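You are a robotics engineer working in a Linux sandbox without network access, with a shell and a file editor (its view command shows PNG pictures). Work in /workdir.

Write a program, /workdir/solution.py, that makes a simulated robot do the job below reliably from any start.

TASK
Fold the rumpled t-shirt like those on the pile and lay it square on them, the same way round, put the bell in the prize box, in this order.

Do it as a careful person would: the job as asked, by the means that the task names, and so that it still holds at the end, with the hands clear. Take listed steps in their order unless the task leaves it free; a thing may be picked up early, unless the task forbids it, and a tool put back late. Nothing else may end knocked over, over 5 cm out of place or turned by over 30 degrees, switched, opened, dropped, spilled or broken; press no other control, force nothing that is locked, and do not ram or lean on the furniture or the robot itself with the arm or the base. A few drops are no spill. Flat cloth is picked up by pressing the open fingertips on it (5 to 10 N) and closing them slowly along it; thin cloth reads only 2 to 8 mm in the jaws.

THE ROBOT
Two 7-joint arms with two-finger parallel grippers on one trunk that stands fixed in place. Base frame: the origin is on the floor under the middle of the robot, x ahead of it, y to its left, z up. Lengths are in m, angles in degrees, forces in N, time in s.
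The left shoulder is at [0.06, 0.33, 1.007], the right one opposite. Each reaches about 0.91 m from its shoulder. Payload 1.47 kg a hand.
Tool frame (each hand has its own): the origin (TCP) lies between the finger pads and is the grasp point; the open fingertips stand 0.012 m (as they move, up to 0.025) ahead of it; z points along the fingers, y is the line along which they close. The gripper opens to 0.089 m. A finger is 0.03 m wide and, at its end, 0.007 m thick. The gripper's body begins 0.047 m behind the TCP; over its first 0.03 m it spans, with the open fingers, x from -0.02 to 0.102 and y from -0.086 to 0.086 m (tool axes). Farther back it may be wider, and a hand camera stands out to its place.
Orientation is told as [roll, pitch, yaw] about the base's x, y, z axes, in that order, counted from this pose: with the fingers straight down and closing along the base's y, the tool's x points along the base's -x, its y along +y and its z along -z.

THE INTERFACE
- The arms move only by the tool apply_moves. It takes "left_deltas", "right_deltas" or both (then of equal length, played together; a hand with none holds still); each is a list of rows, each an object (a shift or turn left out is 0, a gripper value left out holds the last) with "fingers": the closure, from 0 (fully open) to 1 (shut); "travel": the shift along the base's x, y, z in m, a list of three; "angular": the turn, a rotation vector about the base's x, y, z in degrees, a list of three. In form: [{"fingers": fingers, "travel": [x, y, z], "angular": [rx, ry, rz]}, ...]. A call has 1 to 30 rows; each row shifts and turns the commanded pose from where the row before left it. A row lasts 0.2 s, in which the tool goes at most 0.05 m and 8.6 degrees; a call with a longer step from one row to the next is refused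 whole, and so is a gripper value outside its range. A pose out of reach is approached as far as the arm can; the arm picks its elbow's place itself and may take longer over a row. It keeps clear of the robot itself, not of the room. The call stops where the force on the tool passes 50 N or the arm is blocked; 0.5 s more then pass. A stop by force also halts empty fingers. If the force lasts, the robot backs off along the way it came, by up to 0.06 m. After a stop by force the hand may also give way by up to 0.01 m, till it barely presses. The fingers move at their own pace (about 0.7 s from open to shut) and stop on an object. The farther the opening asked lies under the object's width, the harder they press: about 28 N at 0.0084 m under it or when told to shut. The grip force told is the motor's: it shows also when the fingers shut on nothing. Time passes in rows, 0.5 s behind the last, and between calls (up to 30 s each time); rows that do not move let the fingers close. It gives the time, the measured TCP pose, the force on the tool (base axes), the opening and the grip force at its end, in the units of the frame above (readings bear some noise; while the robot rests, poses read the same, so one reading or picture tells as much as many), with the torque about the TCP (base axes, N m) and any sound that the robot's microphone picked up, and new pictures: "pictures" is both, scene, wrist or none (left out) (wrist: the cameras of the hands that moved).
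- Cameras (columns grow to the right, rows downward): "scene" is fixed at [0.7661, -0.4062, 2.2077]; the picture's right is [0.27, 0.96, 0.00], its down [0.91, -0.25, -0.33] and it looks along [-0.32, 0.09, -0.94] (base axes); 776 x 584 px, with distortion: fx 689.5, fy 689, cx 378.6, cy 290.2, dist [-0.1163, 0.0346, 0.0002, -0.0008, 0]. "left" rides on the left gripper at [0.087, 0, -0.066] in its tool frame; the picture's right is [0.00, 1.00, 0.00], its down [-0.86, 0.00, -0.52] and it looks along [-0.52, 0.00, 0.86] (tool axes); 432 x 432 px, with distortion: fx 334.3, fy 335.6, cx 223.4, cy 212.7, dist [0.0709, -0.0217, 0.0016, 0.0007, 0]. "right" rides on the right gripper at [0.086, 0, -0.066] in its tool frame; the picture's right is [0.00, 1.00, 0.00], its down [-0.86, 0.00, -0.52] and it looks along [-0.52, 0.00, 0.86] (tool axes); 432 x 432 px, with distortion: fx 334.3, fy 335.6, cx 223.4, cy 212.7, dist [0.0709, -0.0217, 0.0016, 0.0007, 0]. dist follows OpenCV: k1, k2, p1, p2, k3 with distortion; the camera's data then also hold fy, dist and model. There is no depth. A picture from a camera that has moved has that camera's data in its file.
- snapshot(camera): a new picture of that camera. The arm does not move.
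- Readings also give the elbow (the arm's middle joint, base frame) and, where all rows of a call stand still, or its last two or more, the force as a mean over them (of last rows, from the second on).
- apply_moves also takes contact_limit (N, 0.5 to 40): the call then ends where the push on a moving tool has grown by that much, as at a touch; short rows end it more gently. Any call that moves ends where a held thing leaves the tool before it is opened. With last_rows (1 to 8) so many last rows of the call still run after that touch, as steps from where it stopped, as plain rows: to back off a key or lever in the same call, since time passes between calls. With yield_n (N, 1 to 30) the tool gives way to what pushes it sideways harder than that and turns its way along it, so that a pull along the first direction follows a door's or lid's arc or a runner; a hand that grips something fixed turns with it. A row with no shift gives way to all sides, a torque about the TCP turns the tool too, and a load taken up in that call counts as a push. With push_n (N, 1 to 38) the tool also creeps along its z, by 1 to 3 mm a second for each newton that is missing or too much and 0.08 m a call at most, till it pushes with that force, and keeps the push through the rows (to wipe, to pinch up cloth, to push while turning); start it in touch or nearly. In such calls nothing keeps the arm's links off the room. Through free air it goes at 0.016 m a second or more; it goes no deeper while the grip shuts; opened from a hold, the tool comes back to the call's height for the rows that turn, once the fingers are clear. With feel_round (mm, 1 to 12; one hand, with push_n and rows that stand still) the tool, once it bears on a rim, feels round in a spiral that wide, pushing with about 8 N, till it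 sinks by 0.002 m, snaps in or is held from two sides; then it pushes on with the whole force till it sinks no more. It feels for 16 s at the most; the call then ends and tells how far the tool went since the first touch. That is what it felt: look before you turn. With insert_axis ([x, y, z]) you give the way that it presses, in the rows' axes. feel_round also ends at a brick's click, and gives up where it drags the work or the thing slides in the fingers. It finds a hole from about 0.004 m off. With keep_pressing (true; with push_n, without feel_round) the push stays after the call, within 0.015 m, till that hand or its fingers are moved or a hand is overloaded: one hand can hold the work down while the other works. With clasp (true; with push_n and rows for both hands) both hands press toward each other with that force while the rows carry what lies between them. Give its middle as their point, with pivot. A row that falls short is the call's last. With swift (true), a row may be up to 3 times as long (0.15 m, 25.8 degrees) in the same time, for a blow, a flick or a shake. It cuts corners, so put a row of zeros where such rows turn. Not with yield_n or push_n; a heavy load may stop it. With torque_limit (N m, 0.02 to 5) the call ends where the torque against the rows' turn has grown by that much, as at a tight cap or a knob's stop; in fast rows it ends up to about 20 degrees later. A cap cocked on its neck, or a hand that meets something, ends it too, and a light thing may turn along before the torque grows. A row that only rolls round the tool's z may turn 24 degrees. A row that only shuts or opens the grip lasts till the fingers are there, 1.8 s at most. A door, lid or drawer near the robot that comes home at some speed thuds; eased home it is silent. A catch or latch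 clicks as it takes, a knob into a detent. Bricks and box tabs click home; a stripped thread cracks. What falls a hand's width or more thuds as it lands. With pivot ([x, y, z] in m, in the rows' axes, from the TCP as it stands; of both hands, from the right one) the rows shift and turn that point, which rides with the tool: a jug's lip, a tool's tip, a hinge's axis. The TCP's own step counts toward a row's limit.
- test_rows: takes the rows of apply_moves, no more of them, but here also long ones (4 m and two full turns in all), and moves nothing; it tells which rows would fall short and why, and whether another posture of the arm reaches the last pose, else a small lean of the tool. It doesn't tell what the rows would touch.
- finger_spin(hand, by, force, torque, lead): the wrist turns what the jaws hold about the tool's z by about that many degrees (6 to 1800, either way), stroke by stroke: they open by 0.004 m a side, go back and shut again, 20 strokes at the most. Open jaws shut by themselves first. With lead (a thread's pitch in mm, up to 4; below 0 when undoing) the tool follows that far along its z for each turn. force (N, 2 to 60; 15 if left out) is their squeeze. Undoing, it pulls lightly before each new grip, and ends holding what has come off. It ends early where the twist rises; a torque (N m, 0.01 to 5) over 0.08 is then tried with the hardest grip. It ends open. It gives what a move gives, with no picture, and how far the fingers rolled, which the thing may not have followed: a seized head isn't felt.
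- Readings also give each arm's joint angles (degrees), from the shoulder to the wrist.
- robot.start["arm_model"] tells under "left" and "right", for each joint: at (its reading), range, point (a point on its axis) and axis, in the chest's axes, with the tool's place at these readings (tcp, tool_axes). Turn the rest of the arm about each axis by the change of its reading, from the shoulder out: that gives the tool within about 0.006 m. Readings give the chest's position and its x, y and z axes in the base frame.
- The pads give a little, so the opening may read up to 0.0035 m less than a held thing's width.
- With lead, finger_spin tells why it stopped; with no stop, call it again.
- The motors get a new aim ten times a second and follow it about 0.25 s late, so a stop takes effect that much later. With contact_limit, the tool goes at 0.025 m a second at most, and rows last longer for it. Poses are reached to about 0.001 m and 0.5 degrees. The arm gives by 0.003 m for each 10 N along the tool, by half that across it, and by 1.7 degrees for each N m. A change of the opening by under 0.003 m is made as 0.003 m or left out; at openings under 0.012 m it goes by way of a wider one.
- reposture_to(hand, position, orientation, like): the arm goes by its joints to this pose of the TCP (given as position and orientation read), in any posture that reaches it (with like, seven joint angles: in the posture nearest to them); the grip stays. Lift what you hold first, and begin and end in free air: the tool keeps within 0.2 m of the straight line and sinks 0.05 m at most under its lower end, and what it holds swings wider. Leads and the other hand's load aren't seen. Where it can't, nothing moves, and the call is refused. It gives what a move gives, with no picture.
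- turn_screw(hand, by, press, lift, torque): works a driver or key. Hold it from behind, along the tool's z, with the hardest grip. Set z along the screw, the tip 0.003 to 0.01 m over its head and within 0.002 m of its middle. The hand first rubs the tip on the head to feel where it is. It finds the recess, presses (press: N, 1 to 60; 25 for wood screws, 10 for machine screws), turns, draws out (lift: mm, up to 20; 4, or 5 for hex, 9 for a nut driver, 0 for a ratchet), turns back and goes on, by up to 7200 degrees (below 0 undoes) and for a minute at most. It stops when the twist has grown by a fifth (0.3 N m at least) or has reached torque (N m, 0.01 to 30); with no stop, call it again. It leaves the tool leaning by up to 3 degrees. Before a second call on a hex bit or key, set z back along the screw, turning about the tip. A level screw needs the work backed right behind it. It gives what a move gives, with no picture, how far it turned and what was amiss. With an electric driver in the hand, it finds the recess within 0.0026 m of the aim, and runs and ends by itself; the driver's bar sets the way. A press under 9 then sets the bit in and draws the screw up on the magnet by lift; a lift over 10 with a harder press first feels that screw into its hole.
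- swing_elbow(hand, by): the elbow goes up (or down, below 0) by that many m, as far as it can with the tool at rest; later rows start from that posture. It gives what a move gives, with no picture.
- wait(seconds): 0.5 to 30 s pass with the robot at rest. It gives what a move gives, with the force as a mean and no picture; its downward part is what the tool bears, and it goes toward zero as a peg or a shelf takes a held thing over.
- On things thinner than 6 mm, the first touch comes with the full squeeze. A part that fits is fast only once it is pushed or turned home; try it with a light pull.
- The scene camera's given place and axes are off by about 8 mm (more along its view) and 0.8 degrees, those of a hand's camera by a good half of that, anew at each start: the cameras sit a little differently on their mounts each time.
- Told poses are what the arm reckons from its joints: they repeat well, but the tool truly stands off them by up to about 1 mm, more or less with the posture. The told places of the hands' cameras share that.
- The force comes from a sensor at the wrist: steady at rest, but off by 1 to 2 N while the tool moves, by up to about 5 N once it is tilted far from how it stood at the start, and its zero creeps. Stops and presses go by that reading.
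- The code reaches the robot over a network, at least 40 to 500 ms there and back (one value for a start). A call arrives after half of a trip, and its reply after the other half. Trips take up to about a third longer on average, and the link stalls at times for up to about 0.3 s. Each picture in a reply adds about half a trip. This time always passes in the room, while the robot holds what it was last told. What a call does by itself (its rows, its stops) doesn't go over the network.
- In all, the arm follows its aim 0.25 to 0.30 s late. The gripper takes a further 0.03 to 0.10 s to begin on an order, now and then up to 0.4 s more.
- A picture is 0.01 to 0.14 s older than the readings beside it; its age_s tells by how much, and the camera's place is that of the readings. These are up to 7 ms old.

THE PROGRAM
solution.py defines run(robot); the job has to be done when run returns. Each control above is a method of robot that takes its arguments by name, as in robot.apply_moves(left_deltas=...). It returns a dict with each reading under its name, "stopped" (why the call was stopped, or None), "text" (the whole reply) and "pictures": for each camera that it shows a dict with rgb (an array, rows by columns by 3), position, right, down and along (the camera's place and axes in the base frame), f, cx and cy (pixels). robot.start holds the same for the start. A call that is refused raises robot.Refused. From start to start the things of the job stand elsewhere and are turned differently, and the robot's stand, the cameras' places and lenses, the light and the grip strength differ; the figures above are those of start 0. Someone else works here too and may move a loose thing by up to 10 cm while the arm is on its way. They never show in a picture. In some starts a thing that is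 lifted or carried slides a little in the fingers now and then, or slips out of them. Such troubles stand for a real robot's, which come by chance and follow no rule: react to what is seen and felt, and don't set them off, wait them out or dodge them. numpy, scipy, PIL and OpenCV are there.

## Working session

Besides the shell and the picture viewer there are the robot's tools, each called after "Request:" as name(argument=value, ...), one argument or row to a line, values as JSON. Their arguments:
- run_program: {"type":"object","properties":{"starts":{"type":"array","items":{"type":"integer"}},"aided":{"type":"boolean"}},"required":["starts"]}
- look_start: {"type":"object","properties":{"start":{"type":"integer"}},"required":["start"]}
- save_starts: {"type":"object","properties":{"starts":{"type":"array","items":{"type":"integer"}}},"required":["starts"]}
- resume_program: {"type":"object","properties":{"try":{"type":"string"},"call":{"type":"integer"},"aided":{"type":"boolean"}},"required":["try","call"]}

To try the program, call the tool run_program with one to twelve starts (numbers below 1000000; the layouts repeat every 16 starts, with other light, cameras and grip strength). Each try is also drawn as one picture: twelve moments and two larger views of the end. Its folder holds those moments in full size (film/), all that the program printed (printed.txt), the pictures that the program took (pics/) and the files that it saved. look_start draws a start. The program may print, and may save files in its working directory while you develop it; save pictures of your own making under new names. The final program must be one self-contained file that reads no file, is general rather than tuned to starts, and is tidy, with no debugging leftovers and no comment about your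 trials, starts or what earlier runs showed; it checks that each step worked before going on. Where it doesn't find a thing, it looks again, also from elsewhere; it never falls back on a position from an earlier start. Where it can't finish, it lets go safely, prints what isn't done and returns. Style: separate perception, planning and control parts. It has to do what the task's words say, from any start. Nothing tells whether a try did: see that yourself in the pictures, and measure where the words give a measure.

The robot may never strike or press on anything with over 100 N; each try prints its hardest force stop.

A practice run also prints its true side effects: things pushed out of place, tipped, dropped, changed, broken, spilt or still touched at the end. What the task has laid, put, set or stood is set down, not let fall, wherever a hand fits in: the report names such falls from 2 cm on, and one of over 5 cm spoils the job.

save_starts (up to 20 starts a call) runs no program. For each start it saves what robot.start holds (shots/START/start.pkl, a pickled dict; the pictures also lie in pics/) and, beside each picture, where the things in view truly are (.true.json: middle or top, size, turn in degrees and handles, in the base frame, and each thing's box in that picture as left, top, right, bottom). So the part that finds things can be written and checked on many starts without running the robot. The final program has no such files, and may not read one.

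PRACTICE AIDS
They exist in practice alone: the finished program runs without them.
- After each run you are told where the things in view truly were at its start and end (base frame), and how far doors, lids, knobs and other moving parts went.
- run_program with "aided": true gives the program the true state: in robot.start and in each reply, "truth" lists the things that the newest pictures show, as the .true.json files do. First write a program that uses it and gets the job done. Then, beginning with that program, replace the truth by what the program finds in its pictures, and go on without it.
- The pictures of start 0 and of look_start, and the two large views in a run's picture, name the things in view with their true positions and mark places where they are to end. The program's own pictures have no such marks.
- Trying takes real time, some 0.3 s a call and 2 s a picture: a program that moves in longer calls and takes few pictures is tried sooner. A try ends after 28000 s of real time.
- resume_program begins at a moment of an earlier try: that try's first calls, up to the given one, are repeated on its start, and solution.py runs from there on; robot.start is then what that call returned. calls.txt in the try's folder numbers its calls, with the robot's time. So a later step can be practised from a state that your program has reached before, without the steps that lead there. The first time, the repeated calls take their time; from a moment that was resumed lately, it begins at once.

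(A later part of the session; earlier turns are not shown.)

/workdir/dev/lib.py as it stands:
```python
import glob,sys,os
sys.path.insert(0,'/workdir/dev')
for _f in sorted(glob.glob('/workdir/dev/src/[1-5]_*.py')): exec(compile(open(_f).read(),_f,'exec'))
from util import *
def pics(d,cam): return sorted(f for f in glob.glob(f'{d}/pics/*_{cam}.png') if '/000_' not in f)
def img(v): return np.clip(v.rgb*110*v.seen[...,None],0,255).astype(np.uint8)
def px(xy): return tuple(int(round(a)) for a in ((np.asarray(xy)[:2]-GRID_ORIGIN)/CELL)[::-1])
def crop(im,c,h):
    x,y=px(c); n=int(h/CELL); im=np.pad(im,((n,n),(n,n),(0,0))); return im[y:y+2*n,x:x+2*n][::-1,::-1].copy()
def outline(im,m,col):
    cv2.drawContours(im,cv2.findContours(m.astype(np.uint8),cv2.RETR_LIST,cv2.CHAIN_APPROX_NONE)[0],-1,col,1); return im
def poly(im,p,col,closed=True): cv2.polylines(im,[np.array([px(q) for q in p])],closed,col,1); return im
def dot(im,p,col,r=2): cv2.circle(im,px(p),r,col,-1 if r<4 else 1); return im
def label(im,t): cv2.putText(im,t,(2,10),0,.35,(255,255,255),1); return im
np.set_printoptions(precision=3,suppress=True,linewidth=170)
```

View /tmp/m.png

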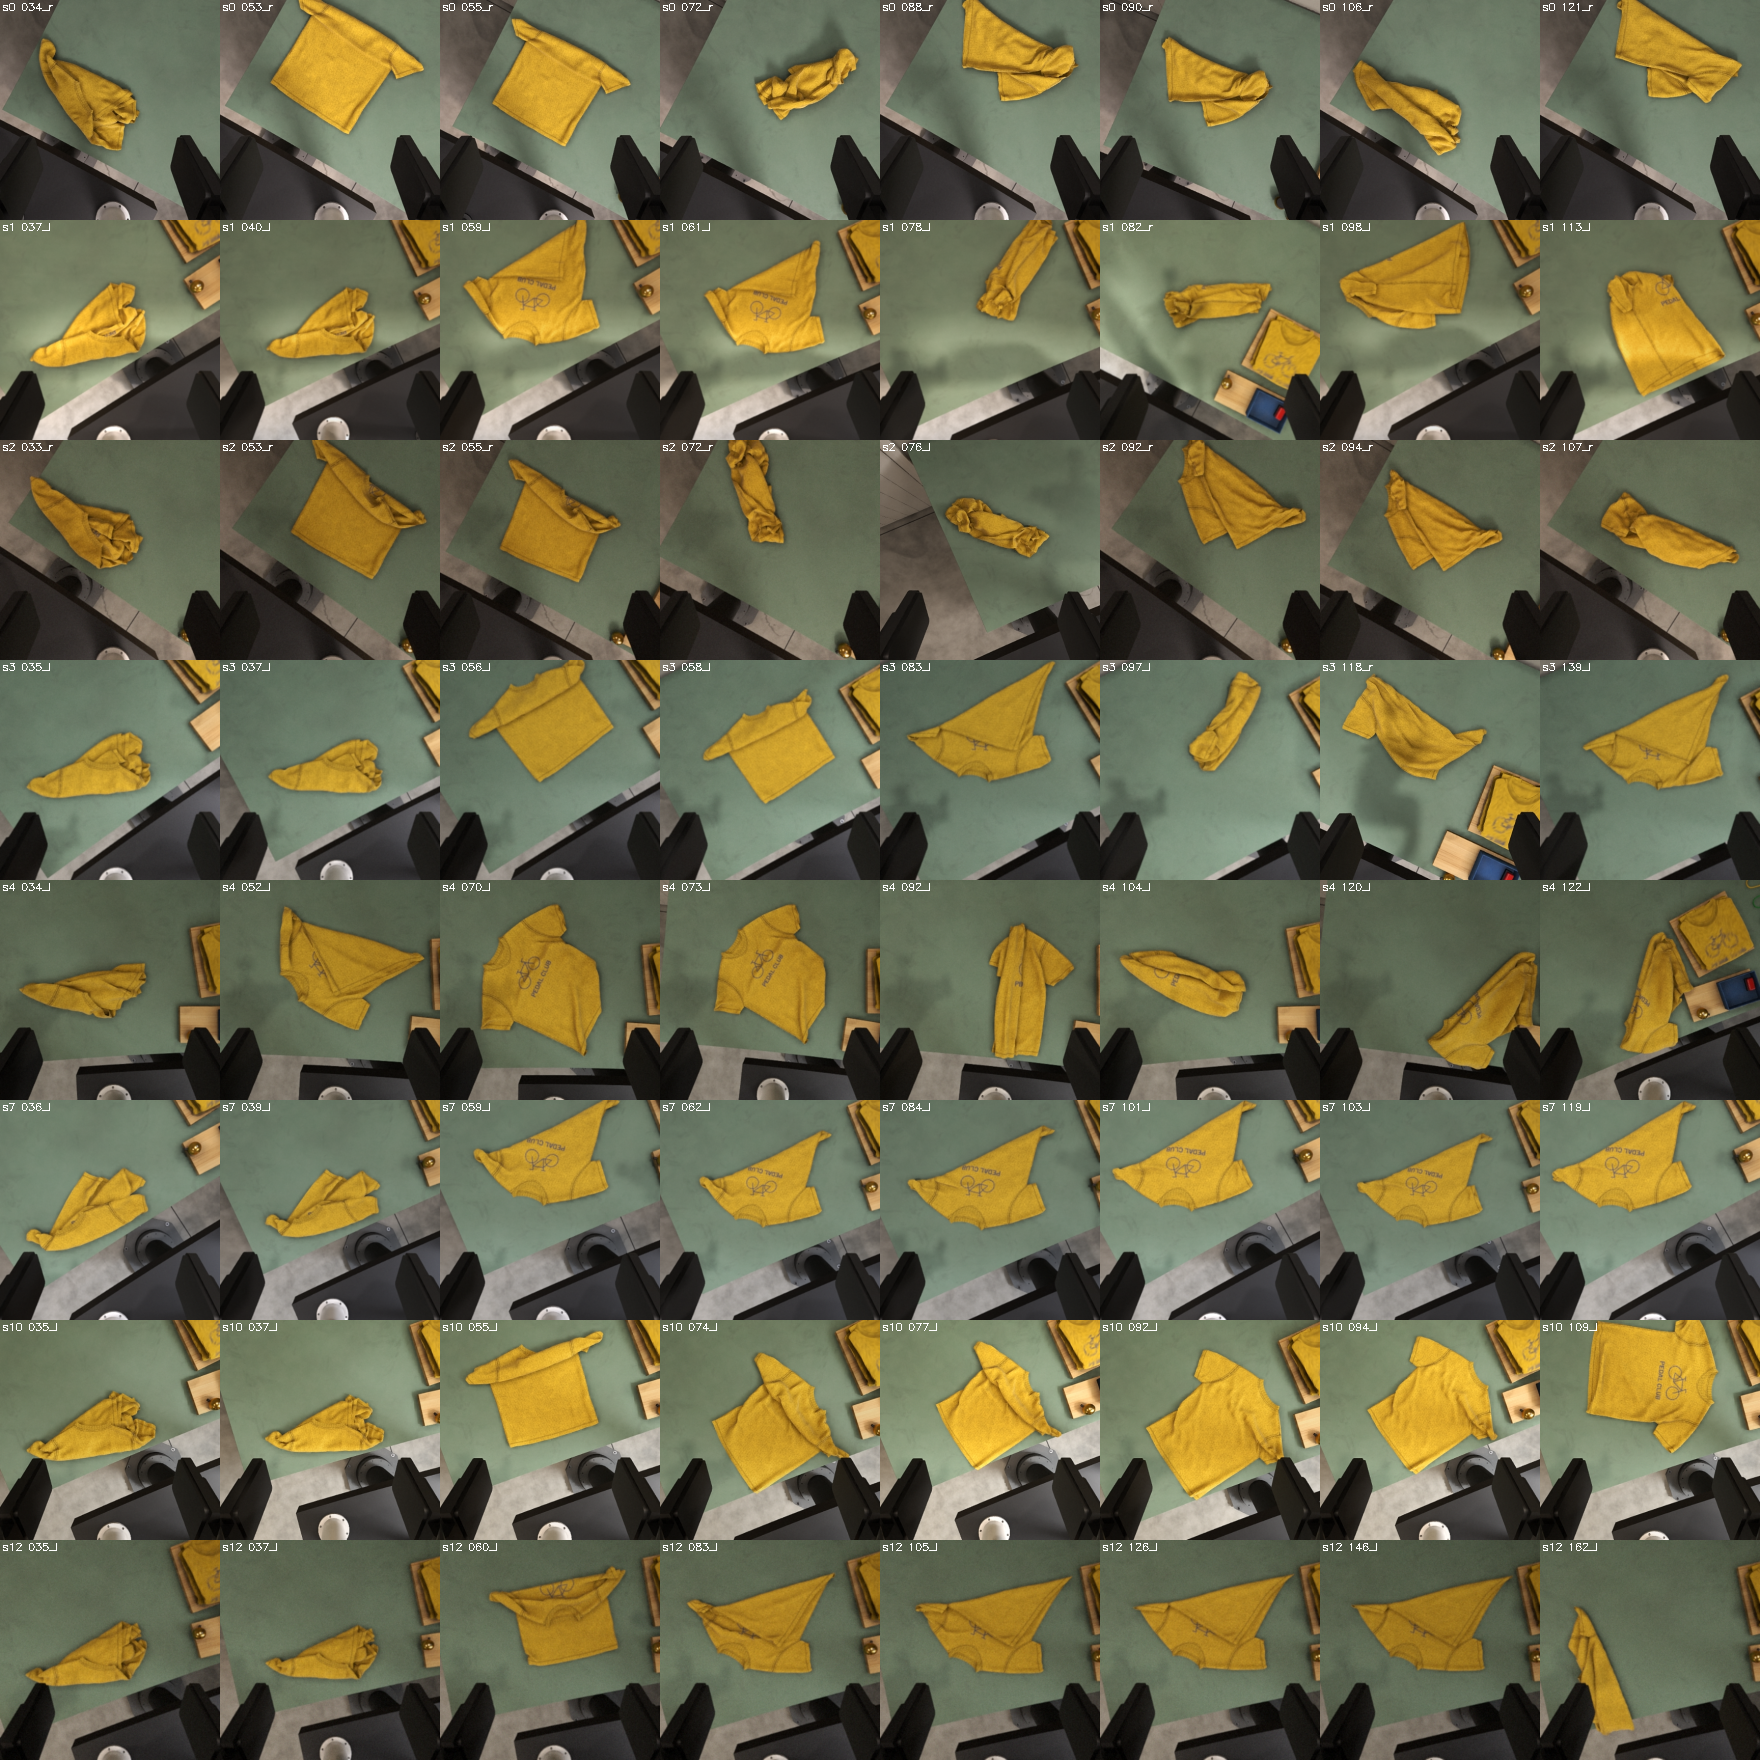

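```bash
cd /workdir/dev; wc -l src/*; cat src/1_base.py src/3_plan.py
```

```text
  124 src/1_base.py
  330 src/2_see.py
  362 src/3_plan.py
  237 src/4_ctrl.py
  201 src/5_task.py
   51 src/9_dev.py
 1305 total
"""Fold a rumpled t-shirt, lay it on the pile, then put the bell in the prize box.

The shirt is spread out by hanging it from its corners and laying it down again.
Each fold is made by pinching the cloth on the fold line, lifting it, and laying
it down so that the flap trails underneath. The last fold is laid straight on the
pile. That takes both hands, so where the pile stands too far to one side, its
board is slid within reach first and slid back afterwards.

A hand's pose is an array [x, y, z, facing, lean, roll]: the place of the shut
fingertips, the bearing of the hand's camera, the tilt of the fingers toward that
bearing, and their tilt to the left of it.
"""
import itertools
from dataclasses import dataclass

import cv2
import numpy as np
from scipy import ndimage, optimize
from scipy.spatial.transform import Rotation

# ----------------------------------------------------------------------------
# Robot, things and geometry
# ----------------------------------------------------------------------------

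HANDS = ("left", "right")
SIDE = {"left": 1, "right": -1}
SHOULDER = {hand: np.array([0.06, 0.33 * SIDE[hand], 1.007]) for hand in HANDS}
FULL_OPENING = 0.0887
TIP_AHEAD = 0.024                    # shut fingertips ahead of the TCP
WRIST_BEHIND, WRIST_ASIDE = 0.271, 0.076   # wrist joint, from the fingertips
WRIST_RANGE = (0.15, 0.633)          # its usable distances from the shoulder
FACING_RANGE = 140.0                 # of the camera, from straight outward
CAMERA_IN_HAND = np.array([0.087, 0.0, -0.066 - TIP_AHEAD])
CAMERA_LEAN = 31.0                   # lean at which the camera looks straight down

TABLE_Z = 0.74
BOARD_Z = TABLE_Z + 0.017
PILE_Z = BOARD_Z + 0.041
RIM_Z = BOARD_Z + 0.035
BELL_Z = BOARD_Z + 0.008             # of its rim, between standing on the table and on a board
BELL_RADIUS = 0.022

# Half of the flat shirt's outline: (up from the hem, out from the middle).
SHIRT_HALF = np.array([(0.0, 0.17), (0.295, 0.17), (0.28, 0.205), (0.365, 0.25), (0.44, 0.145),
                       (0.466, 0.072), (0.478, 0.06), (0.462, 0.035), (0.457, 0.0)])
BODY_HALF_WIDTH = 0.17
STRIP_WIDTH = 0.192                  # of the shirt with both sides folded under


class Trouble(Exception):
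    """A step did not work out."""


def wrap(angle):
    return (angle + 180.0) % 360.0 - 180.0


def length(v):
    return np.linalg.norm(v, axis=-1)


def unit(v):
    return v / np.maximum(length(v), 1e-9)[..., None]


def bearing(v):
    return np.degrees(np.arctan2(v[..., 1], v[..., 0]))


def heading(angle):
    return np.stack([np.cos(np.radians(angle)), np.sin(np.radians(angle))], -1)


def vector(*parts):
    """Scalars or arrays, broadcast together, as the components of a vector."""
    return np.stack(np.broadcast_arrays(*parts), -1).astype(float)


def at_height(xy, z):
    return vector(xy[..., 0], xy[..., 1], z)


def rectangle(size):
    return np.asarray(size) / 2 * [(1, 1), (1, -1), (-1, -1), (-1, 1)]


def make_pose(tip, facing, lean=0.0, roll=0.0):
    return vector(tip[..., 0], tip[..., 1], tip[..., 2], facing, lean, roll)


def outward(hand, point):
    """The bearing of a point from the hand's shoulder."""
    return bearing(point[..., :2] - SHOULDER[hand][:2])


def tool_axes(pose):
    """The tool's axes as the columns of a matrix."""
    angles = (pose[..., [3, 5, 4]] * [1, 1, -1]).reshape(-1, 3)
    turned = Rotation.from_euler("ZXY", angles, degrees=True).as_matrix()
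    return (turned * [1, -1, -1]).reshape(pose.shape[:-1] + (3, 3))


def tip_setback(opening):
    """How far the fingertips draw back as their linkage opens."""
    return TIP_AHEAD + 0.03 - np.sqrt(0.055 ** 2 - (opening / 2 - 0.0089) ** 2)


@dataclass
class Frame:
    """Level axes, or many of them: u points along the bearing, v to its left."""
    origin: np.ndarray
    angle: np.ndarray

    def to_world(self, uv):
        uv = np.asarray(uv, float)
        return (self.origin + uv[..., :1] * heading(self.angle)
                + uv[..., 1:] * heading(self.angle + 90.0))

    def to_local(self, xy):
        return (xy - self.origin) @ np.array([heading(self.angle), heading(self.angle + 90.0)]).T

    def __getitem__(self, index):
        return Frame(self.origin[index], self.angle[index])


# ----------------------------------------------------------------------------
# Planning
# ----------------------------------------------------------------------------

TRAVEL_Z = TABLE_Z + 0.17
OUT_OF_REACH = 500.0                 # stands in for the tilt where none would do
PLEAT = 0.018                        # cloth drawn in from either side by a pinch on a fold line
EDGE_BITE = 0.016                    # from the hem or the shoulder to such a pinch
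HALF_FOLD_BITE = 0.036               # from the strip's sides to the pinches across its middle
CREASE_ENDS = (0.012, 0.452)         # u of the hands along a taut side fold
DEBUG = {}  # DEV


def raised(pose):
    return np.r_[pose[:2], max(pose[2], TRAVEL_Z), pose[3:]]


def park_pose(hand):
    facing = 65.0 * SIDE[hand]
    return make_pose(SHOULDER[hand] + at_height(0.4 * heading(facing), 0.07), facing)


def nearer_hand(place):
    return "left" if place[1] > 0 else "right"


def look_pose(hand, place, height, turn=0.0):
    """The pose from which the hand's camera looks straight down with the place in view."""
    facing = outward(hand, place)
    radius = np.clip(length(place - SHOULDER[hand][:2]) - 0.12 * height, 0.42, 0.56)
    eye = at_height(SHOULDER[hand][:2] + radius * heading(facing), TABLE_Z + height)
    pose = make_pose(eye, facing + turn, CAMERA_LEAN)
    pose[:3] -= tool_axes(pose) @ CAMERA_IN_HAND
    return pose


def reach_cone(hand, tip):
    """The way from the shoulder to the tip, and the least and greatest angle of the fingers to it."""
    offset = tip - SHOULDER[hand]
    distance, link = length(offset), np.hypot(WRIST_BEHIND, WRIST_ASIDE)
    near, far = ((distance ** 2 + link ** 2 - limit ** 2) / (2 * distance * link) for limit in WRIST_RANGE)
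    bend = np.arctan2(WRIST_ASIDE, WRIST_BEHIND)
    least, most = (np.where(cos < 1, bend + np.arccos(np.clip(cos, -1, 1)), 0.0) for cos in (near, far))
    return unit(offset), least, most


def tilted_into_reach(hand, poses):
    """The poses, tilted as little as their reach asks for, and by how many degrees."""
    way, least, most = reach_cone(hand, poses[..., :3])
    fingers = tool_axes(poses)[..., 2]
    cos = np.sum(fingers * way, axis=-1)
    angle = np.clip(np.arccos(np.clip(cos, -1, 1)), least, most)
    new = way * np.cos(angle)[..., None] + unit(fingers - way * cos[..., None]) * np.sin(angle)[..., None]
    ahead, aside = (np.sum(new[..., :2] * heading(poses[..., 3] + turn), axis=-1) for turn in (0, 90))
    lean, roll = np.degrees([np.arcsin(np.clip(ahead, -1, 1)), np.arctan2(aside, -new[..., 2])])
    tilt = np.degrees(np.arccos(np.clip(np.sum(new * fingers, axis=-1), -1, 1)))
    return make_pose(poses, poses[..., 3], lean, roll), np.where(most > 0, tilt, OUT_OF_REACH)


def leant_into_reach(hand, poses):
    """As tilted_into_reach, but so that the two fingertips stay level."""
    way, least, most = reach_cone(hand, poses[..., None, :3])
    leans = np.arange(-18.0, 43.0, 2.0)
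    fingers = at_height(heading(poses[..., 3:4]) * np.sin(np.radians(leans))[:, None], -np.cos(np.radians(leans)))
    angle = np.arccos(np.clip(np.sum(fingers * way, axis=-1), -1, 1))
    lacking = np.abs(angle - np.clip(angle, least, most))
    tilt = np.where(lacking > 0, OUT_OF_REACH * (1 + lacking), np.abs(leans - poses[..., 4:5]))
    return make_pose(poses, poses[..., 3], leans[tilt.argmin(axis=-1)]), tilt.min(axis=-1)


def arm_balls(hand, poses):
    """The centres of balls that stand for the hand, its camera, the wrist and the forearm."""
    in_hand = np.array([(0, 0, -0.09), (0.06, 0, -0.1), (0, 0, -0.18), (0, 0, -WRIST_BEHIND)])
    axes = tool_axes(poses)
    balls = poses[..., None, :3] + in_hand @ np.swapaxes(axes, -1, -2)
    back, fingers = SHOULDER[hand] - balls[..., -1, :], axes[..., 2]
    wrist = balls[..., -1, :] + WRIST_ASIDE * unit(back - fingers * np.sum(back * fingers, -1, keepdims=True))
    rise = np.sqrt(np.maximum(0.325 ** 2 - length(wrist - SHOULDER[hand]) ** 2 / 4, 0))
    elbow = (wrist + SHOULDER[hand]) / 2 + vector(0, 0, rise)
    return np.concatenate([balls, np.linspace(wrist, elbow, 4, axis=-2)], axis=-2).astype(np.float32)


def crowding(left_balls, right_balls):
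    """The cost of the two arms coming close to each other."""
    radii = np.array([0.045, 0.045, 0.05, 0.065, 0.07, 0.07, 0.07, 0.08], np.float32)
    gaps = length(left_balls[..., :, None, :] - right_balls[..., None, :, :]) - radii[:, None] - radii
    return (np.maximum(0.045 - gaps.min(axis=(-1, -2)), 0) / 0.015) ** 2


@dataclass
class Hold:
    """The poses of the hands from the pinch to letting go, for one or many candidates."""
    tracks: dict
    cost: np.ndarray

    def __getitem__(self, index):
        return Hold({hand: track[index] for hand, track in self.tracks.items()}, self.cost[index])


def orient_hand(hand, tips, facing, lean, roll):
    """A hand's poses along tracks of its tips, and what they cost."""
    facing = np.unwrap(facing, period=360)
    facing = facing - 360 * np.round((facing - outward(hand, tips)).mean(axis=-1, keepdims=True) / 360)
    wanted = make_pose(tips, facing, lean, roll)
    pinch, pinch_tilt = leant_into_reach(hand, wanted[:, :1])
    wanted[..., 4] = pinch[..., 4]
    carried, tilt = tilted_into_reach(hand, wanted[:, 1:])
    wound = np.abs(facing - outward(hand, tips)).max(axis=-1)
    camera_low = np.maximum(-20 - carried[:, -1, 4], 0)
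    cost = ((pinch_tilt[:, 0] / 45) ** 2 + (tilt.max(axis=-1) / 70) ** 2 + (tilt[:, -1] / 35) ** 2
            + (wound / FACING_RANGE) ** 12 + camera_low)
    return np.concatenate([pinch, carried], axis=1), cost


def plan_hold(tips, twists=(0, 180), close=False, trail=0.0):
    """The best poses for tracks of fingertips, given as (candidate, step, xyz) for each hand.

    A twist is the camera's bearing from the line between the hands: at 0 and 180
    the pinched pleat runs along that line. Hands that work close together lean
    their wrists apart. With trail, the fingers tilt away from the robot.
    """
    if len(tips) == 1:
        (hand, track), = tips.items()
        line = outward(hand, track)
    else:
        line = bearing(tips["right"] - tips["left"])
    options = {hand: [] for hand in tips}
    for (hand, track), twist in itertools.product(tips.items(), twists):
        along = np.cos(np.radians(twist))
        lean = close * (30.0 if along * SIDE[hand] > 0 else -12.0)
        poses, cost = orient_hand(hand, track, line + twist, lean, np.multiply(trail, along))
        options[hand].append((poses, cost + 0.3 * (1 - along ** 2), arm_balls(hand, poses)))
    pairings = list(itertools.product(*options.values()))
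    costs = np.array([sum(option[1] for option in pairing) for pairing in pairings])
    if len(tips) == 2:
        costs += [crowding(one[2], other[2]).max(axis=-1) for one, other in pairings]
    best, each = costs.argmin(axis=0), np.arange(costs.shape[1])
    return Hold({hand: np.array([pairing[i][0] for pairing in pairings])[best, each]
                 for i, hand in enumerate(tips)}, costs.min(axis=0))


def covering_points(corners, spacing=0.04):
    """Points along an outline, and along a smaller copy inside it."""
    corners = np.asarray(corners, float)
    rim = np.concatenate([np.linspace(a, b, int(length(b - a) / spacing) + 1, endpoint=False)
                          for a, b in zip(corners, np.roll(corners, -1, axis=0))])
    return np.r_[rim, (rim[::2] + rim.mean(axis=0)) / 2]


def cramping(room, sites, corners):
    """The cost of an outline, laid at each site, coming near things or the table's edge."""
    gaps = sample(room, sites[:, None].to_world(covering_points(corners)))
    return (np.maximum(0.025 - gaps.min(axis=-1), 0) / 0.02) ** 3


def all_sites(angles, spacing):
    x, y, angle = np.meshgrid(np.arange(0.24, 0.9, spacing), np.arange(-0.6, 0.7, spacing), angles)
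    return Frame(vector(x.ravel(), y.ravel()), angle.ravel())


def off_middle(sites, uv):
    """A slight cost that keeps the work where both hands reach it easily."""
    return (length(sites.to_world(uv) - [0.5, 0.0]) / 0.3) ** 2


def laying_track(grip, sites, end, travel, hang, floor=TABLE_Z):
    """Fingertip places that lift cloth at the grip and lay it down trailing behind the hand.

    The end of the way and its direction are given in the sites' frames.
    """
    steps = [(hang + 0.035, hang + 0.02), (0.045, 0.04), (0.0, 0.012)]
    down = [at_height(sites.to_world(np.subtract(end, np.multiply(travel, back))), floor + up)
            for back, up in steps]
    pinch = at_height(grip, TABLE_Z) + np.zeros_like(down[0])
    return np.stack([pinch, pinch + (down[0] - pinch) * [0.15, 0.15, 0.7], *down], axis=-2)


def by_hand(points):
    return dict(zip(HANDS, sorted(points, key=lambda point: -point[1])))


def plan_lay(grips, hang, half_width, travel, room):
    """Hang the shirt from one or two grips, and lay it on free table toward about that bearing."""
    sites = all_sites(travel + np.arange(-45, 46, 15), 0.025)
    corners = [(0.02, half_width), (0.02, -half_width), (-0.85 * hang, -half_width), (-hang, 0),
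               (-0.85 * hang, half_width)]
    cost = cramping(room, sites, corners) + off_middle(sites, (-hang / 2, 0)) + ((sites.angle - travel) / 45) ** 2
    likely = np.argsort(cost)[:400]
    if len(grips) == 2:
        aside = np.sign(heading(travel)[0]) * length(grips["left"] - grips["right"]) / 2
    else:
        aside = 0.0
    tips = {hand: laying_track(grip, sites[likely], (0, SIDE[hand] * aside), (1, 0), hang)
            for hand, grip in grips.items()}
    holds = plan_hold(tips, twists=range(0, 360, 60) if aside else (0,))
    return holds[np.argmin(holds.cost + cost[likely])]


def side_corners(shirt):
    """A hem corner and the sleeve's tip on the same side, where the outline shows such a pair."""
    corners = shirt.corners(3)
    sides = length(corners - np.roll(corners, 1, axis=0))
    shortest, middle, _ = np.sort(sides)
    if 0.32 < shortest < 0.44 and middle > 0.42:
        return corners[[sides.argmin(), sides.argmin() - 1]]
    return None


def first_crease_grips(shirt, side):
    """Where to pinch a flat shirt for a side fold: at the hem and at the shoulder."""
    hem_v = shirt.side_line(side, 0.05, 0.2)(0.03) - side * (BODY_HALF_WIDTH - STRIP_WIDTH / 2)
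    return crease_grips(shirt, hem_v, shirt.collar_v() + side * STRIP_WIDTH / 2)


def second_crease_grips(shirt):
    side = -shirt.folded[0]
    fold = shirt.side_line(-side, 0.03, 0.42)
    return crease_grips(shirt, *fold(CREASE_ENDS) + side * STRIP_WIDTH)


def crease_grips(shirt, hem_v, shoulder_v):
    return shirt.frame.to_world([(shirt.ends_at(hem_v)[0] + EDGE_BITE, hem_v),
                                 (shirt.ends_at(shoulder_v)[1] - EDGE_BITE, shoulder_v)])


def half_fold_grips(shirt):
    """Where to pinch the strip across its middle, by the side of it."""
    hem, top = shirt.ends_at(0.0)[0], shirt.local[:, 0].max()
    u = (hem + top) / 2
    return {side: shirt.frame.to_world((u, shirt.side_line(side, u - 0.06, u + 0.06)(u) - side * HALF_FOLD_BITE))
            for side in (1, -1)}


def plan_second_crease(grips, out):
    """Lift the open side by its fold line until the flap hangs free, and lay it back."""
    steps = np.array([(0.0, 0.0), (0.135 + PLEAT, 0.155), (0.035 + PLEAT, 0.031), (PLEAT, 0.009)])
    return plan_hold({hand: at_height(grip[:, None] - steps[:, :1] * out[:, None], TABLE_Z + steps[:, 1])
                      for hand, grip in grips.items()})


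def plan_half_fold(grips, piles, size):
    """Lift the strip by its middle and lay it on the pile, drawing the fold away from the collar."""
    half_span = length(grips[1] - grips[-1]).mean() / 2
    tips = {}
    for hand in HANDS:
        side = int(SIDE[hand] * np.sign(heading(piles.angle)[0, 0]))
        end = (-size[0] / 2 + PLEAT, side * half_span)
        track = laying_track(grips[side], piles, end, (-1, 0), size[0], PILE_Z + 0.008)
        track[:, 1] = at_height(track[:, 0], track[:, 2, 2])
        tips[hand] = track
    return plan_hold(tips, close=True, trail=[0, 0, 40, 40, 40])


def plan_pile_shift(pile):
    """How far along y the pile has to slide for both hands to work over it."""
    shifts = -np.sign(pile.frame.origin[1]) * np.r_[0, np.arange(0.04, 0.6, 0.02)]
    piles = Frame(pile.frame.origin + vector(0, shifts), pile.frame.angle + 0 * shifts)
    grips = {side: Frame(np.array([0.5, 0.0]), pile.frame.angle).to_world((0, side * 0.06)) for side in (1, -1)}
    cost = plan_half_fold(grips, piles, pile.size).cost
    return shifts[np.argmin(cost + 2.0 * np.abs(shifts) + 0.15 * (shifts != 0))]


def plan_first_crease(shirt, side, pile, free):
    """Fold one side under, laying the shirt where the later folds can be made too."""
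    points = first_crease_grips(shirt, side)
    hands = HANDS if points[0, 1] > points[1, 1] else HANDS[::-1]
    slid = vector(0, plan_pile_shift(pile))
    board = pile.board.to_world(rectangle(pile.board_size))
    off_board = signed_depth(~hull_of(cell_mask(board) | cell_mask(board + slid)))

    half = STRIP_WIDTH / 2
    sites = all_sites(shirt.frame.angle // 15 * 15 + np.arange(-105, 121, 15), 0.02)
    spread = np.r_[SHIRT_HALF[:7] * [1, -side], [(0.48, side * half), (0, side * half)]]
    cost = (cramping(signed_depth(free), sites, spread) + off_middle(sites, (0.24, 0))
            + cramping(off_board, sites, rectangle((0.52, STRIP_WIDTH + 0.04)) + [0.24, 0])
            + cramping(off_board, sites, rectangle((0.06, 0.34)) + [0.24, 0]))
    likely = np.argsort(cost)[:4000]
    sites = sites[likely]

    first = plan_hold({hand: laying_track(point, sites, (u, side * (half - PLEAT)), (0, side), 0.34)
                       for hand, point, u in zip(hands, points, CREASE_ENDS)})
    second = plan_second_crease({hand: sites.to_world((u, -side * half)) for hand, u in zip(hands, CREASE_ENDS)},
                                heading(sites.angle - side * 90))
    piles = Frame(pile.frame.origin + slid + 0 * sites.origin, pile.frame.angle + 0 * sites.angle)
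    last = plan_half_fold({s: sites.to_world((0.24, s * (half - HALF_FOLD_BITE))) for s in (1, -1)},
                          piles, pile.size)
    total = cost[likely] + first.cost + second.cost + last.cost
    best = total.argmin(); DEBUG[side] = dict(total=total[best], site=sites[best], slid=slid, costs=[c[best] for c in (cost[likely], first.cost, second.cost, last.cost)], holds=(first[best], second[best], last[best]))  # DEV
    return Hold(first.tracks, total)[total.argmin()]


def next_step(shirt, done):
    """What to do with the shirt as it lies, given the steps that led to this."""
    last = done[-1] if done else None
    folds = len(shirt.folded)
    if shirt.match > (0.82, 0.87, 0.88)[folds]:
        if folds == 0:
            return "first side" if shirt.face_up else "turn over"
        if shirt.face_up and last in (None, ("first side", "second side")[folds - 1]):
            return ("second side", "stack")[folds - 1]
    repeated = done[-2:] == [last] * 2
    if side_corners(shirt) is not None and (last == "by two ends" or last == "by one side" and not repeated):
        return "by one side"
    if last == "by one end" or last == "by two ends" and not repeated:
        return "by two ends"
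    return "by one end"


def plan_spreading(step, shirt, room):
    """Each hanging lets other corners drop out, until the shirt hangs open by one of its sides."""
    if step == "by one end":
        grip = shirt.bite(shirt.bite(shirt.loose_end(), 0.045), 0.025)
        hand = "left" if grip[1] > -0.08 else "right"
        return plan_lay({hand: grip}, 0.56, 0.13, 90 * SIDE[hand], room)
    if step == "by two ends":
        return plan_lay(by_hand([shirt.bite(tip, 0.022) for tip in shirt.corners(2)]), 0.37, 0.27, 0, room)
    if step == "turn over":
        sides = [shirt.frame.to_world(SHIRT_HALF[[0, 3]] * [1, side]) for side in (1, -1)]
        tips = [shirt.points[length(shirt.points - tip).argmin()] for tip in min(sides, key=lambda s: s[:, 0].sum())]
    else:
        tips = side_corners(shirt)
    grips = by_hand([shirt.bite(tip, 0.03) for tip in tips])
    body_beyond = Frame(grips["left"], bearing(grips["right"] - grips["left"])).to_local(shirt.middle)[1] > 0
    return plan_lay(grips, 0.49, 0.26, 180 if body_beyond != (step == "turn over") else 0, room)


def plan_slide(pile, shift):
    """A hand, and its poses before and after pushing the board's edge with the open fingertips."""
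    hand = nearer_hand(pile.board.origin)
    facing = wrap(2 * pile.board.angle) / 2 - 90 * np.sign(shift)
    touch = pile.board.origin + (pile.board_size[1] / 2 + 0.013) * heading(facing)
    tips = np.array([touch + 0.015 * heading(facing), touch + (0, shift / 4), touch + (0, shift),
                     touch + (0, shift) + 0.025 * heading(facing)])
    poses, _ = leant_into_reach(hand, make_pose(at_height(tips, TABLE_Z + 0.006), facing, -10.0))
    poses[:, :3] += tip_setback(FULL_OPENING) * tool_axes(poses)[:, :, 2]
    return hand, poses


def plan_bell_grasp(hand, view, bell):
    """The grasp whose fingers come down beside the dome, clear of its lever, the box and the board's edge."""
    near = grown(cell_mask(bell + rectangle((0.01, 0.01))), 0.07)
    wood = view.at(BOARD_Z).wood() & near
    board = hull_of(wood) if wood.any() else wood
    on_board = sample(signed_depth(board), bell[None])[0] > 0.002
    in_the_way = (3.0 * grown(opened(view.at(RIM_Z).blue(), 0.006), 0.004) + 1.0 * bell_colours(view)[1]
                  + 3.0 * (not on_board) * grown(board, 0.003))
    facings = outward(hand, bell) + np.arange(-100, 101, 5)
    finger = covering_points(rectangle((0.032, 0.022)) + [0, BELL_RADIUS + 0.014], 0.004)
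    fingers = Frame(bell, facings[:, None]).to_world(np.r_[finger, -finger])
    facing = facings[np.argmin(sample(in_the_way, fingers).mean(axis=1) + np.abs(facings - facings.mean()) / 3000)]
    return make_pose(at_height(bell, (BOARD_Z if on_board else TABLE_Z) + 0.004), facing)


def plan_box_place(hand, view, box):
    """The pose over the box's floor farthest from its walls and contents, the fingers across the box."""
    frame, size = box
    room = depth_inside(cell_mask(frame.to_world(rectangle(size))) & ~view.red())
    place = cell_places(room > room.max() - 0.003).mean(axis=0)
    facing = outward(hand, place) + wrap(2 * (frame.angle - outward(hand, place))) / 2
    return make_pose(at_height(place, BOARD_Z), facing)
```

```bash
cd /workdir/dev; cat src/4_ctrl.py src/9_dev.py; cat mk.sh rv.py
```

```text
# ----------------------------------------------------------------------------
# Control
# ----------------------------------------------------------------------------

# The longest shift and turn of a row.
SWIFT, BRISK, STEADY, GENTLE, CREEP = (0.1, 20.0), (0.045, 8.0), (0.032, 7.0), (0.022, 5.0), (0.008, 3.0)
NATURAL_JOINTS = [-60, -20, 0, 110, 0, 90, 0]
STILL = {"travel": [0.0, 0.0, 0.0]}


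def closure(opening):
    return float(np.clip(1 - opening / FULL_OPENING, 0, 1))


def poses_between(hand, start, end, count, round_shoulder):
    """Evenly spaced poses, on a straight line or on an arc that keeps off the shoulder."""
    poses = np.linspace(start, end, count + 1)
    if round_shoulder:
        ends = np.array([start[:2], end[:2]]) - SHOULDER[hand][:2]
        radii, angles = np.linspace(*length(ends), count + 1), np.linspace(*bearing(ends), count + 1)
        poses[:, :2] = SHOULDER[hand][:2] + radii[:, None] * heading(angles)
    return poses


def steps_along(poses):
    """The shifts of the TCP and the turns that lead from each pose to the next."""
    axes = tool_axes(poses)
    turns = Rotation.from_matrix(axes[1:] @ axes[:-1].transpose(0, 2, 1))
    return np.diff(poses[:, :3] - TIP_AHEAD * axes[:, :, 2], axis=0), turns.as_rotvec(degrees=True)


def rows_through(tracks, pace, round_shoulder=False):
    """Rows that take the hands through their poses in step with each other."""
    rows = {hand: [] for hand in tracks}
    for leg in range(len(next(iter(tracks.values()))) - 1):
        for count in itertools.count(1):
            steps = {hand: steps_along(poses_between(hand, *track[leg:leg + 2], count, round_shoulder))
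                     for hand, track in tracks.items()}
            swing = max(abs(track[leg + 1][3] - track[leg][3]) for track in tracks.values())
            if swing < 90 * count and all(length(shifts).max() <= pace[0] and length(turns).max() <= pace[1]
                                          for shifts, turns in steps.values()):
                break
        for hand, (shifts, turns) in steps.items():
            rows[hand] += [{"travel": s.tolist(), "angular": t.tolist()} for s, t in zip(shifts, turns)]
    return rows


class Arms:
    """Moves the hands by poses, and raises Trouble where a move does not arrive."""

    def __init__(self, robot):
        self.robot = robot
        self.readings = robot.start

    def pose(self, hand):
        turned = Rotation.from_euler("xyz", self.readings[hand + "_orientation"], degrees=True)
        axes = turned.as_matrix() * [-1, 1, -1]
        tip = self.readings[hand + "_position"] + TIP_AHEAD * axes[:, 2]
        facing, roll, lean = Rotation.from_matrix(axes * [1, -1, -1]).as_euler("ZXY", degrees=True)
        wound = outward(hand, tip) + SIDE[hand] * self.readings[hand + "_joint angles"][6]
        return make_pose(tip, wound + wrap(facing - wound), -lean, roll)

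    def opening(self, hand):
        return self.readings[hand + "_width"]

    def call(self, name, **arguments):
        try:
            self.readings = getattr(self.robot, name)(**arguments)
        except self.robot.Refused as refusal:
            raise Trouble(f"a move was refused ({refusal})") from refusal
        return self.readings["stopped"]

    def play(self, rows, **options):
        """Play any number of rows; returns why they were stopped, or None."""
        for first in range(0, len(next(iter(rows.values()))), 30):
            deltas = {hand + "_deltas": part[first:first + 30] for hand, part in rows.items()}
            stopped = self.call("apply_moves", **deltas, **options)
            if stopped:
                return stopped
        return None

    def rows(self, tracks, pace):
        return rows_through({hand: [self.pose(hand), *track] for hand, track in tracks.items()},
                            pace, round_shoulder=pace is SWIFT)

    def move(self, tracks, pace, opening=None, rest=0):
        rows = {hand: part + [STILL] * rest for hand, part in self.rows(tracks, pace).items()}
        if opening is not None:
            for part in rows.values():
                part[0]["fingers"] = closure(opening)
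        stopped = self.play(rows, **({"swift": True} if pace is SWIFT else {}))
        if stopped:
            raise Trouble(f"a move was stopped ({stopped})")
        for hand, track in tracks.items():
            if length(self.pose(hand)[:3] - track[-1][:3]) > 0.015:
                raise Trouble(f"the {hand} hand fell short of its aim")

    def feel(self, targets, force):
        """Move slowly until the push has grown by the force; returns whether it has."""
        rows = self.rows({hand: [pose] for hand, pose in targets.items()}, (0.005, 3.0))
        return bool(self.play(rows, contact_limit=force))

    def set_opening(self, hands, opening):
        self.play({hand: [{"fingers": closure(opening)}] for hand in hands})

    def travel(self, targets, opening=None):
        """Go to poses through free air, above all that stands on the table."""
        self.move({hand: [raised(self.pose(hand)), raised(pose)] for hand, pose in targets.items()},
                  SWIFT, opening)

    def park(self, hands=HANDS):
        away = {hand: park_pose(hand) for hand in hands if length(self.pose(hand)[:3] - park_pose(hand)[:3]) > 0.02}
        if away:
            self.travel(away)
        for hand in away:
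            if abs(self.readings[hand + "_joint angles"][2]) > 20:
                self.straighten_elbow(hand)

    def make_way(self, hand):
        self.park([other for other in HANDS if other != hand])

    def straighten_elbow(self, hand):
        try:
            self.call("reposture_to", hand=hand, position=self.readings[hand + "_position"],
                      orientation=self.readings[hand + "_orientation"], like=NATURAL_JOINTS)
        except Trouble as trouble:
            print(f"The {hand} arm keeps its posture: {trouble}.")

    def picture(self, camera):
        return self.robot.snapshot(camera=camera)["pictures"][camera]


def shifted(pose, xy=(0.0, 0.0), up=0.0, along_fingers=0.0):
    return np.r_[pose[:3] + [*xy, up] + along_fingers * tool_axes(pose)[:, 2], pose[3:]]


def check_cloth_held(arms, hands):
    for hand in hands:
        if arms.opening(hand) < 0.001:
            raise Trouble(f"the {hand} hand holds no cloth")


def pinch(arms, poses, opening, draw):
    """Press the open fingertips on the cloth and shut them, drawing the hands aside meanwhile."""
    touching = {hand: shifted(pose, up=0.015 * abs(np.sin(np.radians(pose[4]))), along_fingers=tip_setback(opening))
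                for hand, pose in poses.items()}
    arms.travel({hand: shifted(pose, along_fingers=-0.05) for hand, pose in touching.items()}, opening)
    arms.move({hand: [shifted(pose, along_fingers=gap) for gap in (-0.05, -0.012)]
               for hand, pose in touching.items()}, BRISK)
    shutting = [{"travel": [draw[0] / 5, draw[1] / 5, 0.0], "angular": [0.0, 0.0, 0.1 * (-1) ** i],
                 "fingers": closure(opening * (4 - i) / 5)} for i in range(5)]
    arms.play({hand: [STILL] * 4 + shutting + [STILL] for hand in poses}, push_n=7)
    check_cloth_held(arms, poses)


def pull_taut(arms, tracks):
    """Part the hands until the cloth between them pulls; returns the tracks, widened to match."""
    def widened(poses, by):
        apart = unit(poses["left"][:2] - poses["right"][:2])
        return {hand: tilted_into_reach(hand, shifted(poses[hand], SIDE[hand] * by / 2 * apart))[0] for hand in HANDS}

    def span():
        return length(arms.pose("left")[:3] - arms.pose("right")[:3])

    before = span()
    arms.feel(widened({hand: arms.pose(hand) for hand in HANDS}, 0.1), 2.0)
    steps = [widened(dict(zip(tracks, poses)), span() - before - 0.01) for poses in zip(*tracks.values())]
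    return {hand: [step[hand] for step in steps] for hand in tracks}


def lift_and_lay(arms, hold, opening, taut=False, draw=(0.0, 0.0), pace=STEADY):
    """Carry out a hold: pinch, lift, lay down, and let go with a stroke that flattens the pleat."""
    pinch(arms, {hand: track[0] for hand, track in hold.tracks.items()}, opening, draw)
    arms.move({hand: track[1:-2] for hand, track in hold.tracks.items()}, BRISK if taut else STEADY, rest=2)
    check_cloth_held(arms, hold.tracks)
    down = {hand: track[-2:] for hand, track in hold.tracks.items()}
    if taut:
        down = pull_taut(arms, down)
    arms.move(down, pace)
    check_cloth_held(arms, down)
    arms.set_opening(down, 0.028)
    stroke = {hand: shifted(end, 0.04 * unit(end[:2] - before[:2]), 0.017) for hand, (before, end) in down.items()}
    arms.move({hand: [tilted_into_reach(hand, pose)[0]] for hand, pose in stroke.items()}, GENTLE)
    arms.park(list(down))


def let_go(arms):
    """Lower whatever the hands hold until it lies, then open and withdraw them."""
    holding = [hand for hand in HANDS if arms.readings[hand + "_gripper_force"] > 5 and arms.opening(hand) > 0.001]
    if holding:
        poses = {hand: arms.pose(hand) for hand in holding}
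        for z, go in ((PILE_Z + 0.05, lambda rows: arms.play(rows)),
                      (TABLE_Z + 0.015, lambda rows: arms.play(rows, contact_limit=4))):
            go(arms.rows({hand: [tilted_into_reach(hand, shifted(pose, up=min(z - pose[2], 0)))[0]]
                          for hand, pose in poses.items()}, STEADY))
    arms.set_opening(HANDS, 0.06)
    for hands in (HANDS, HANDS[:1], HANDS[1:], HANDS):
        try:
            arms.park(hands)
            if hands is HANDS:
                return
        except Trouble as trouble:
            print(f"Withdrawing the hands: {trouble}.")


def slide_board(arms, pile, shift):
    hand, poses = plan_slide(pile, shift)
    arms.travel({hand: poses[0]}, FULL_OPENING)
    arms.move({hand: [shifted(poses[0], up=0.03)]}, STEADY)
    if arms.feel({hand: poses[0]}, 8):
        raise Trouble("the fingers met something beside the pile's board")
    arms.move({hand: poses[1:]}, CREEP)


def pick_up(arms, hand, grasp):
    arms.move({hand: [shifted(grasp, up=0.035)]}, STEADY, opening=0.076)
    arms.feel({hand: grasp}, 5)
    if arms.pose(hand)[2] > grasp[2] + 0.02:
        raise Trouble("the fingers came down on something beside the bell")
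    arms.play({hand: [{"fingers": closure(opening)} for opening in (0.058, 0.05, 0.044, 0.02)]})
    if not 0.03 < arms.opening(hand) < 0.058:
        raise Trouble("the bell is not between the fingers")


def set_down(arms, hand, place):
    """Carry the bell just over the rim, and lower it until it stands."""
    over_rim = [shifted(pose, up=RIM_Z + 0.016 - pose[2]) for pose in (arms.pose(hand), place)]
    arms.move({hand: over_rim}, GENTLE)
    if arms.opening(hand) < 0.03:
        raise Trouble("the bell slipped out")
    arms.feel({hand: place}, 3)
    if arms.pose(hand)[2] > RIM_Z - 0.005:
        raise Trouble("the bell came down on the rim or on something in the box")
    arms.set_opening([hand], arms.opening(hand) + 0.014)
    arms.move({hand: [shifted(over_rim[1], up=0.03)]}, GENTLE)



# ---- development only: logging wrapper
import time as _time, traceback as _tb, pickle as _pk, builtins as _bi


def print(*a):
    with open("log.txt", "a") as f:
        f.write(" ".join(str(x) for x in a) + "\n")


class _Logged:
    def __init__(self, robot):
        self._r, self.start, self.Refused, self.n = robot, robot.start, robot.Refused, 0
        self.truth = {}

    def __getattr__(self, name):
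        def f(**kw):
            t = _time.time(); self.n += 1
            try:
                r = getattr(self._r, name)(**kw)
            except self.Refused as e:
                print(f"  [{self.n}] {name} REFUSED {e}"); raise
            who = ">".join(fr.name for fr in _tb.extract_stack()[-7:-1] if fr.name not in ("call", "play", "f", "run", "_run", "<module>"))
            if "left_position" in r and name != "snapshot":
                A = Arms(self); A.readings = r
                hs = [h for h in HANDS if h + "_deltas" in kw or kw.get("hand") == h] or HANDS
                print(f"  [{self.n}] {who} t={r['time_s']:.0f} rt={_time.time()-t:.0f}", *[f"| {h[0]} {np.round(A.pose(h)[:3],3).tolist()} {np.round(A.pose(h)[3:]).astype(int).tolist()} w={r[h+'_width']*1000:.1f} F={np.round(r[h+'_force'],1).tolist()} q={np.round(r[h+'_joint angles']).astype(int).tolist()}".replace(", ", ",") for h in hs], r.get("stopped") or "")
            else:
                print(f"  [{self.n}] {name} {kw.get('camera','')}")
            for l in r["text"].split("\n"):
                if l and not l.startswith(("time_s", "left_", "right_", "chest", "stopped", "left joints", "right joints", "pictures", "taken", "every row")):
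                    print("      >>", l[:260])
            for t in r.get("truth") or []:
                self.truth[t["name"]] = t
                if t["name"] == "yellow t-shirt" and name == "snapshot":
                    print("      TRUTH", {k: v for k, v in t.items() if k not in ("name", "box", "centre")})
            return r
        return f


_run = run


def run(robot):
    t = _time.time()
    try:
        _run(_Logged(robot))
    except Exception:
        print(_tb.format_exc()); _bi.print(_tb.format_exc()[-600:])
    print("END real", round(_time.time() - t))
#!/bin/bash
# mk.sh [extra files]: development build with the logging wrapper;  mk.sh final: the plain program
cd /workdir/dev/src
if [ "$1" = final ]; then cat [1-5]_*.py | grep -v "# DEV" > ../../solution.py; else cat [1-5]_*.py "$@" 9_dev.py > ../../solution.py; fi
python3 -m py_compile ../../solution.py; date
# rv.py RUN [h] [first] [starts...]: one row of wrist views per start + short log
exec(open('/workdir/dev/lib.py').read())
import re
run=sys.argv[1]; h=int(sys.argv[2]) if len(sys.argv)>2 else 220; first=int(sys.argv[3]) if len(sys.argv)>3 else 6
rows=[]
for d in sorted(glob.glob(f'/workdir/runs/{run}_*'),key=lambda d:int(d.split('start')[1])):
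    n=d.split('start')[1]
    if sys.argv[4:] and n not in sys.argv[4:]: continue
    L=open(d+'/log.txt').read().split('\n') if os.path.exists(d+'/log.txt') else open(d+'/printed.txt').read().split('\n')
    out=[]
    for l in L:
        if l.startswith('STEP'): m=re.match(r'STEP (.*) match (\S+)',l); out.append(''.join(w[0] for w in m[1].split())+':'+m[2][1:4])
        elif l and not l.startswith(' '): out.append('<'+l[:110]+'>')
    print(n,f'(L{int(n)%16})',' '.join(out))
    F=[f for f in sorted(glob.glob(d+'/pics/*t.png')) if '/000_' not in f and json.load(open(f[:-4]+'.json'))['position'][2]>1.15][first:]
    ims=[label(cv2.resize(cv2.imread(f),(h,h),interpolation=cv2.INTER_AREA),f's{n} '+os.path.basename(f)[:5]) for f in F[:1900//h]]
    if ims: rows.append(np.hstack(ims))
W=max(r.shape[1] for r in rows); cv2.imwrite('/tmp/m.png',np.vstack([np.pad(r,((0,0),(0,W-r.shape[1]),(0,0))) for r in rows]))
```

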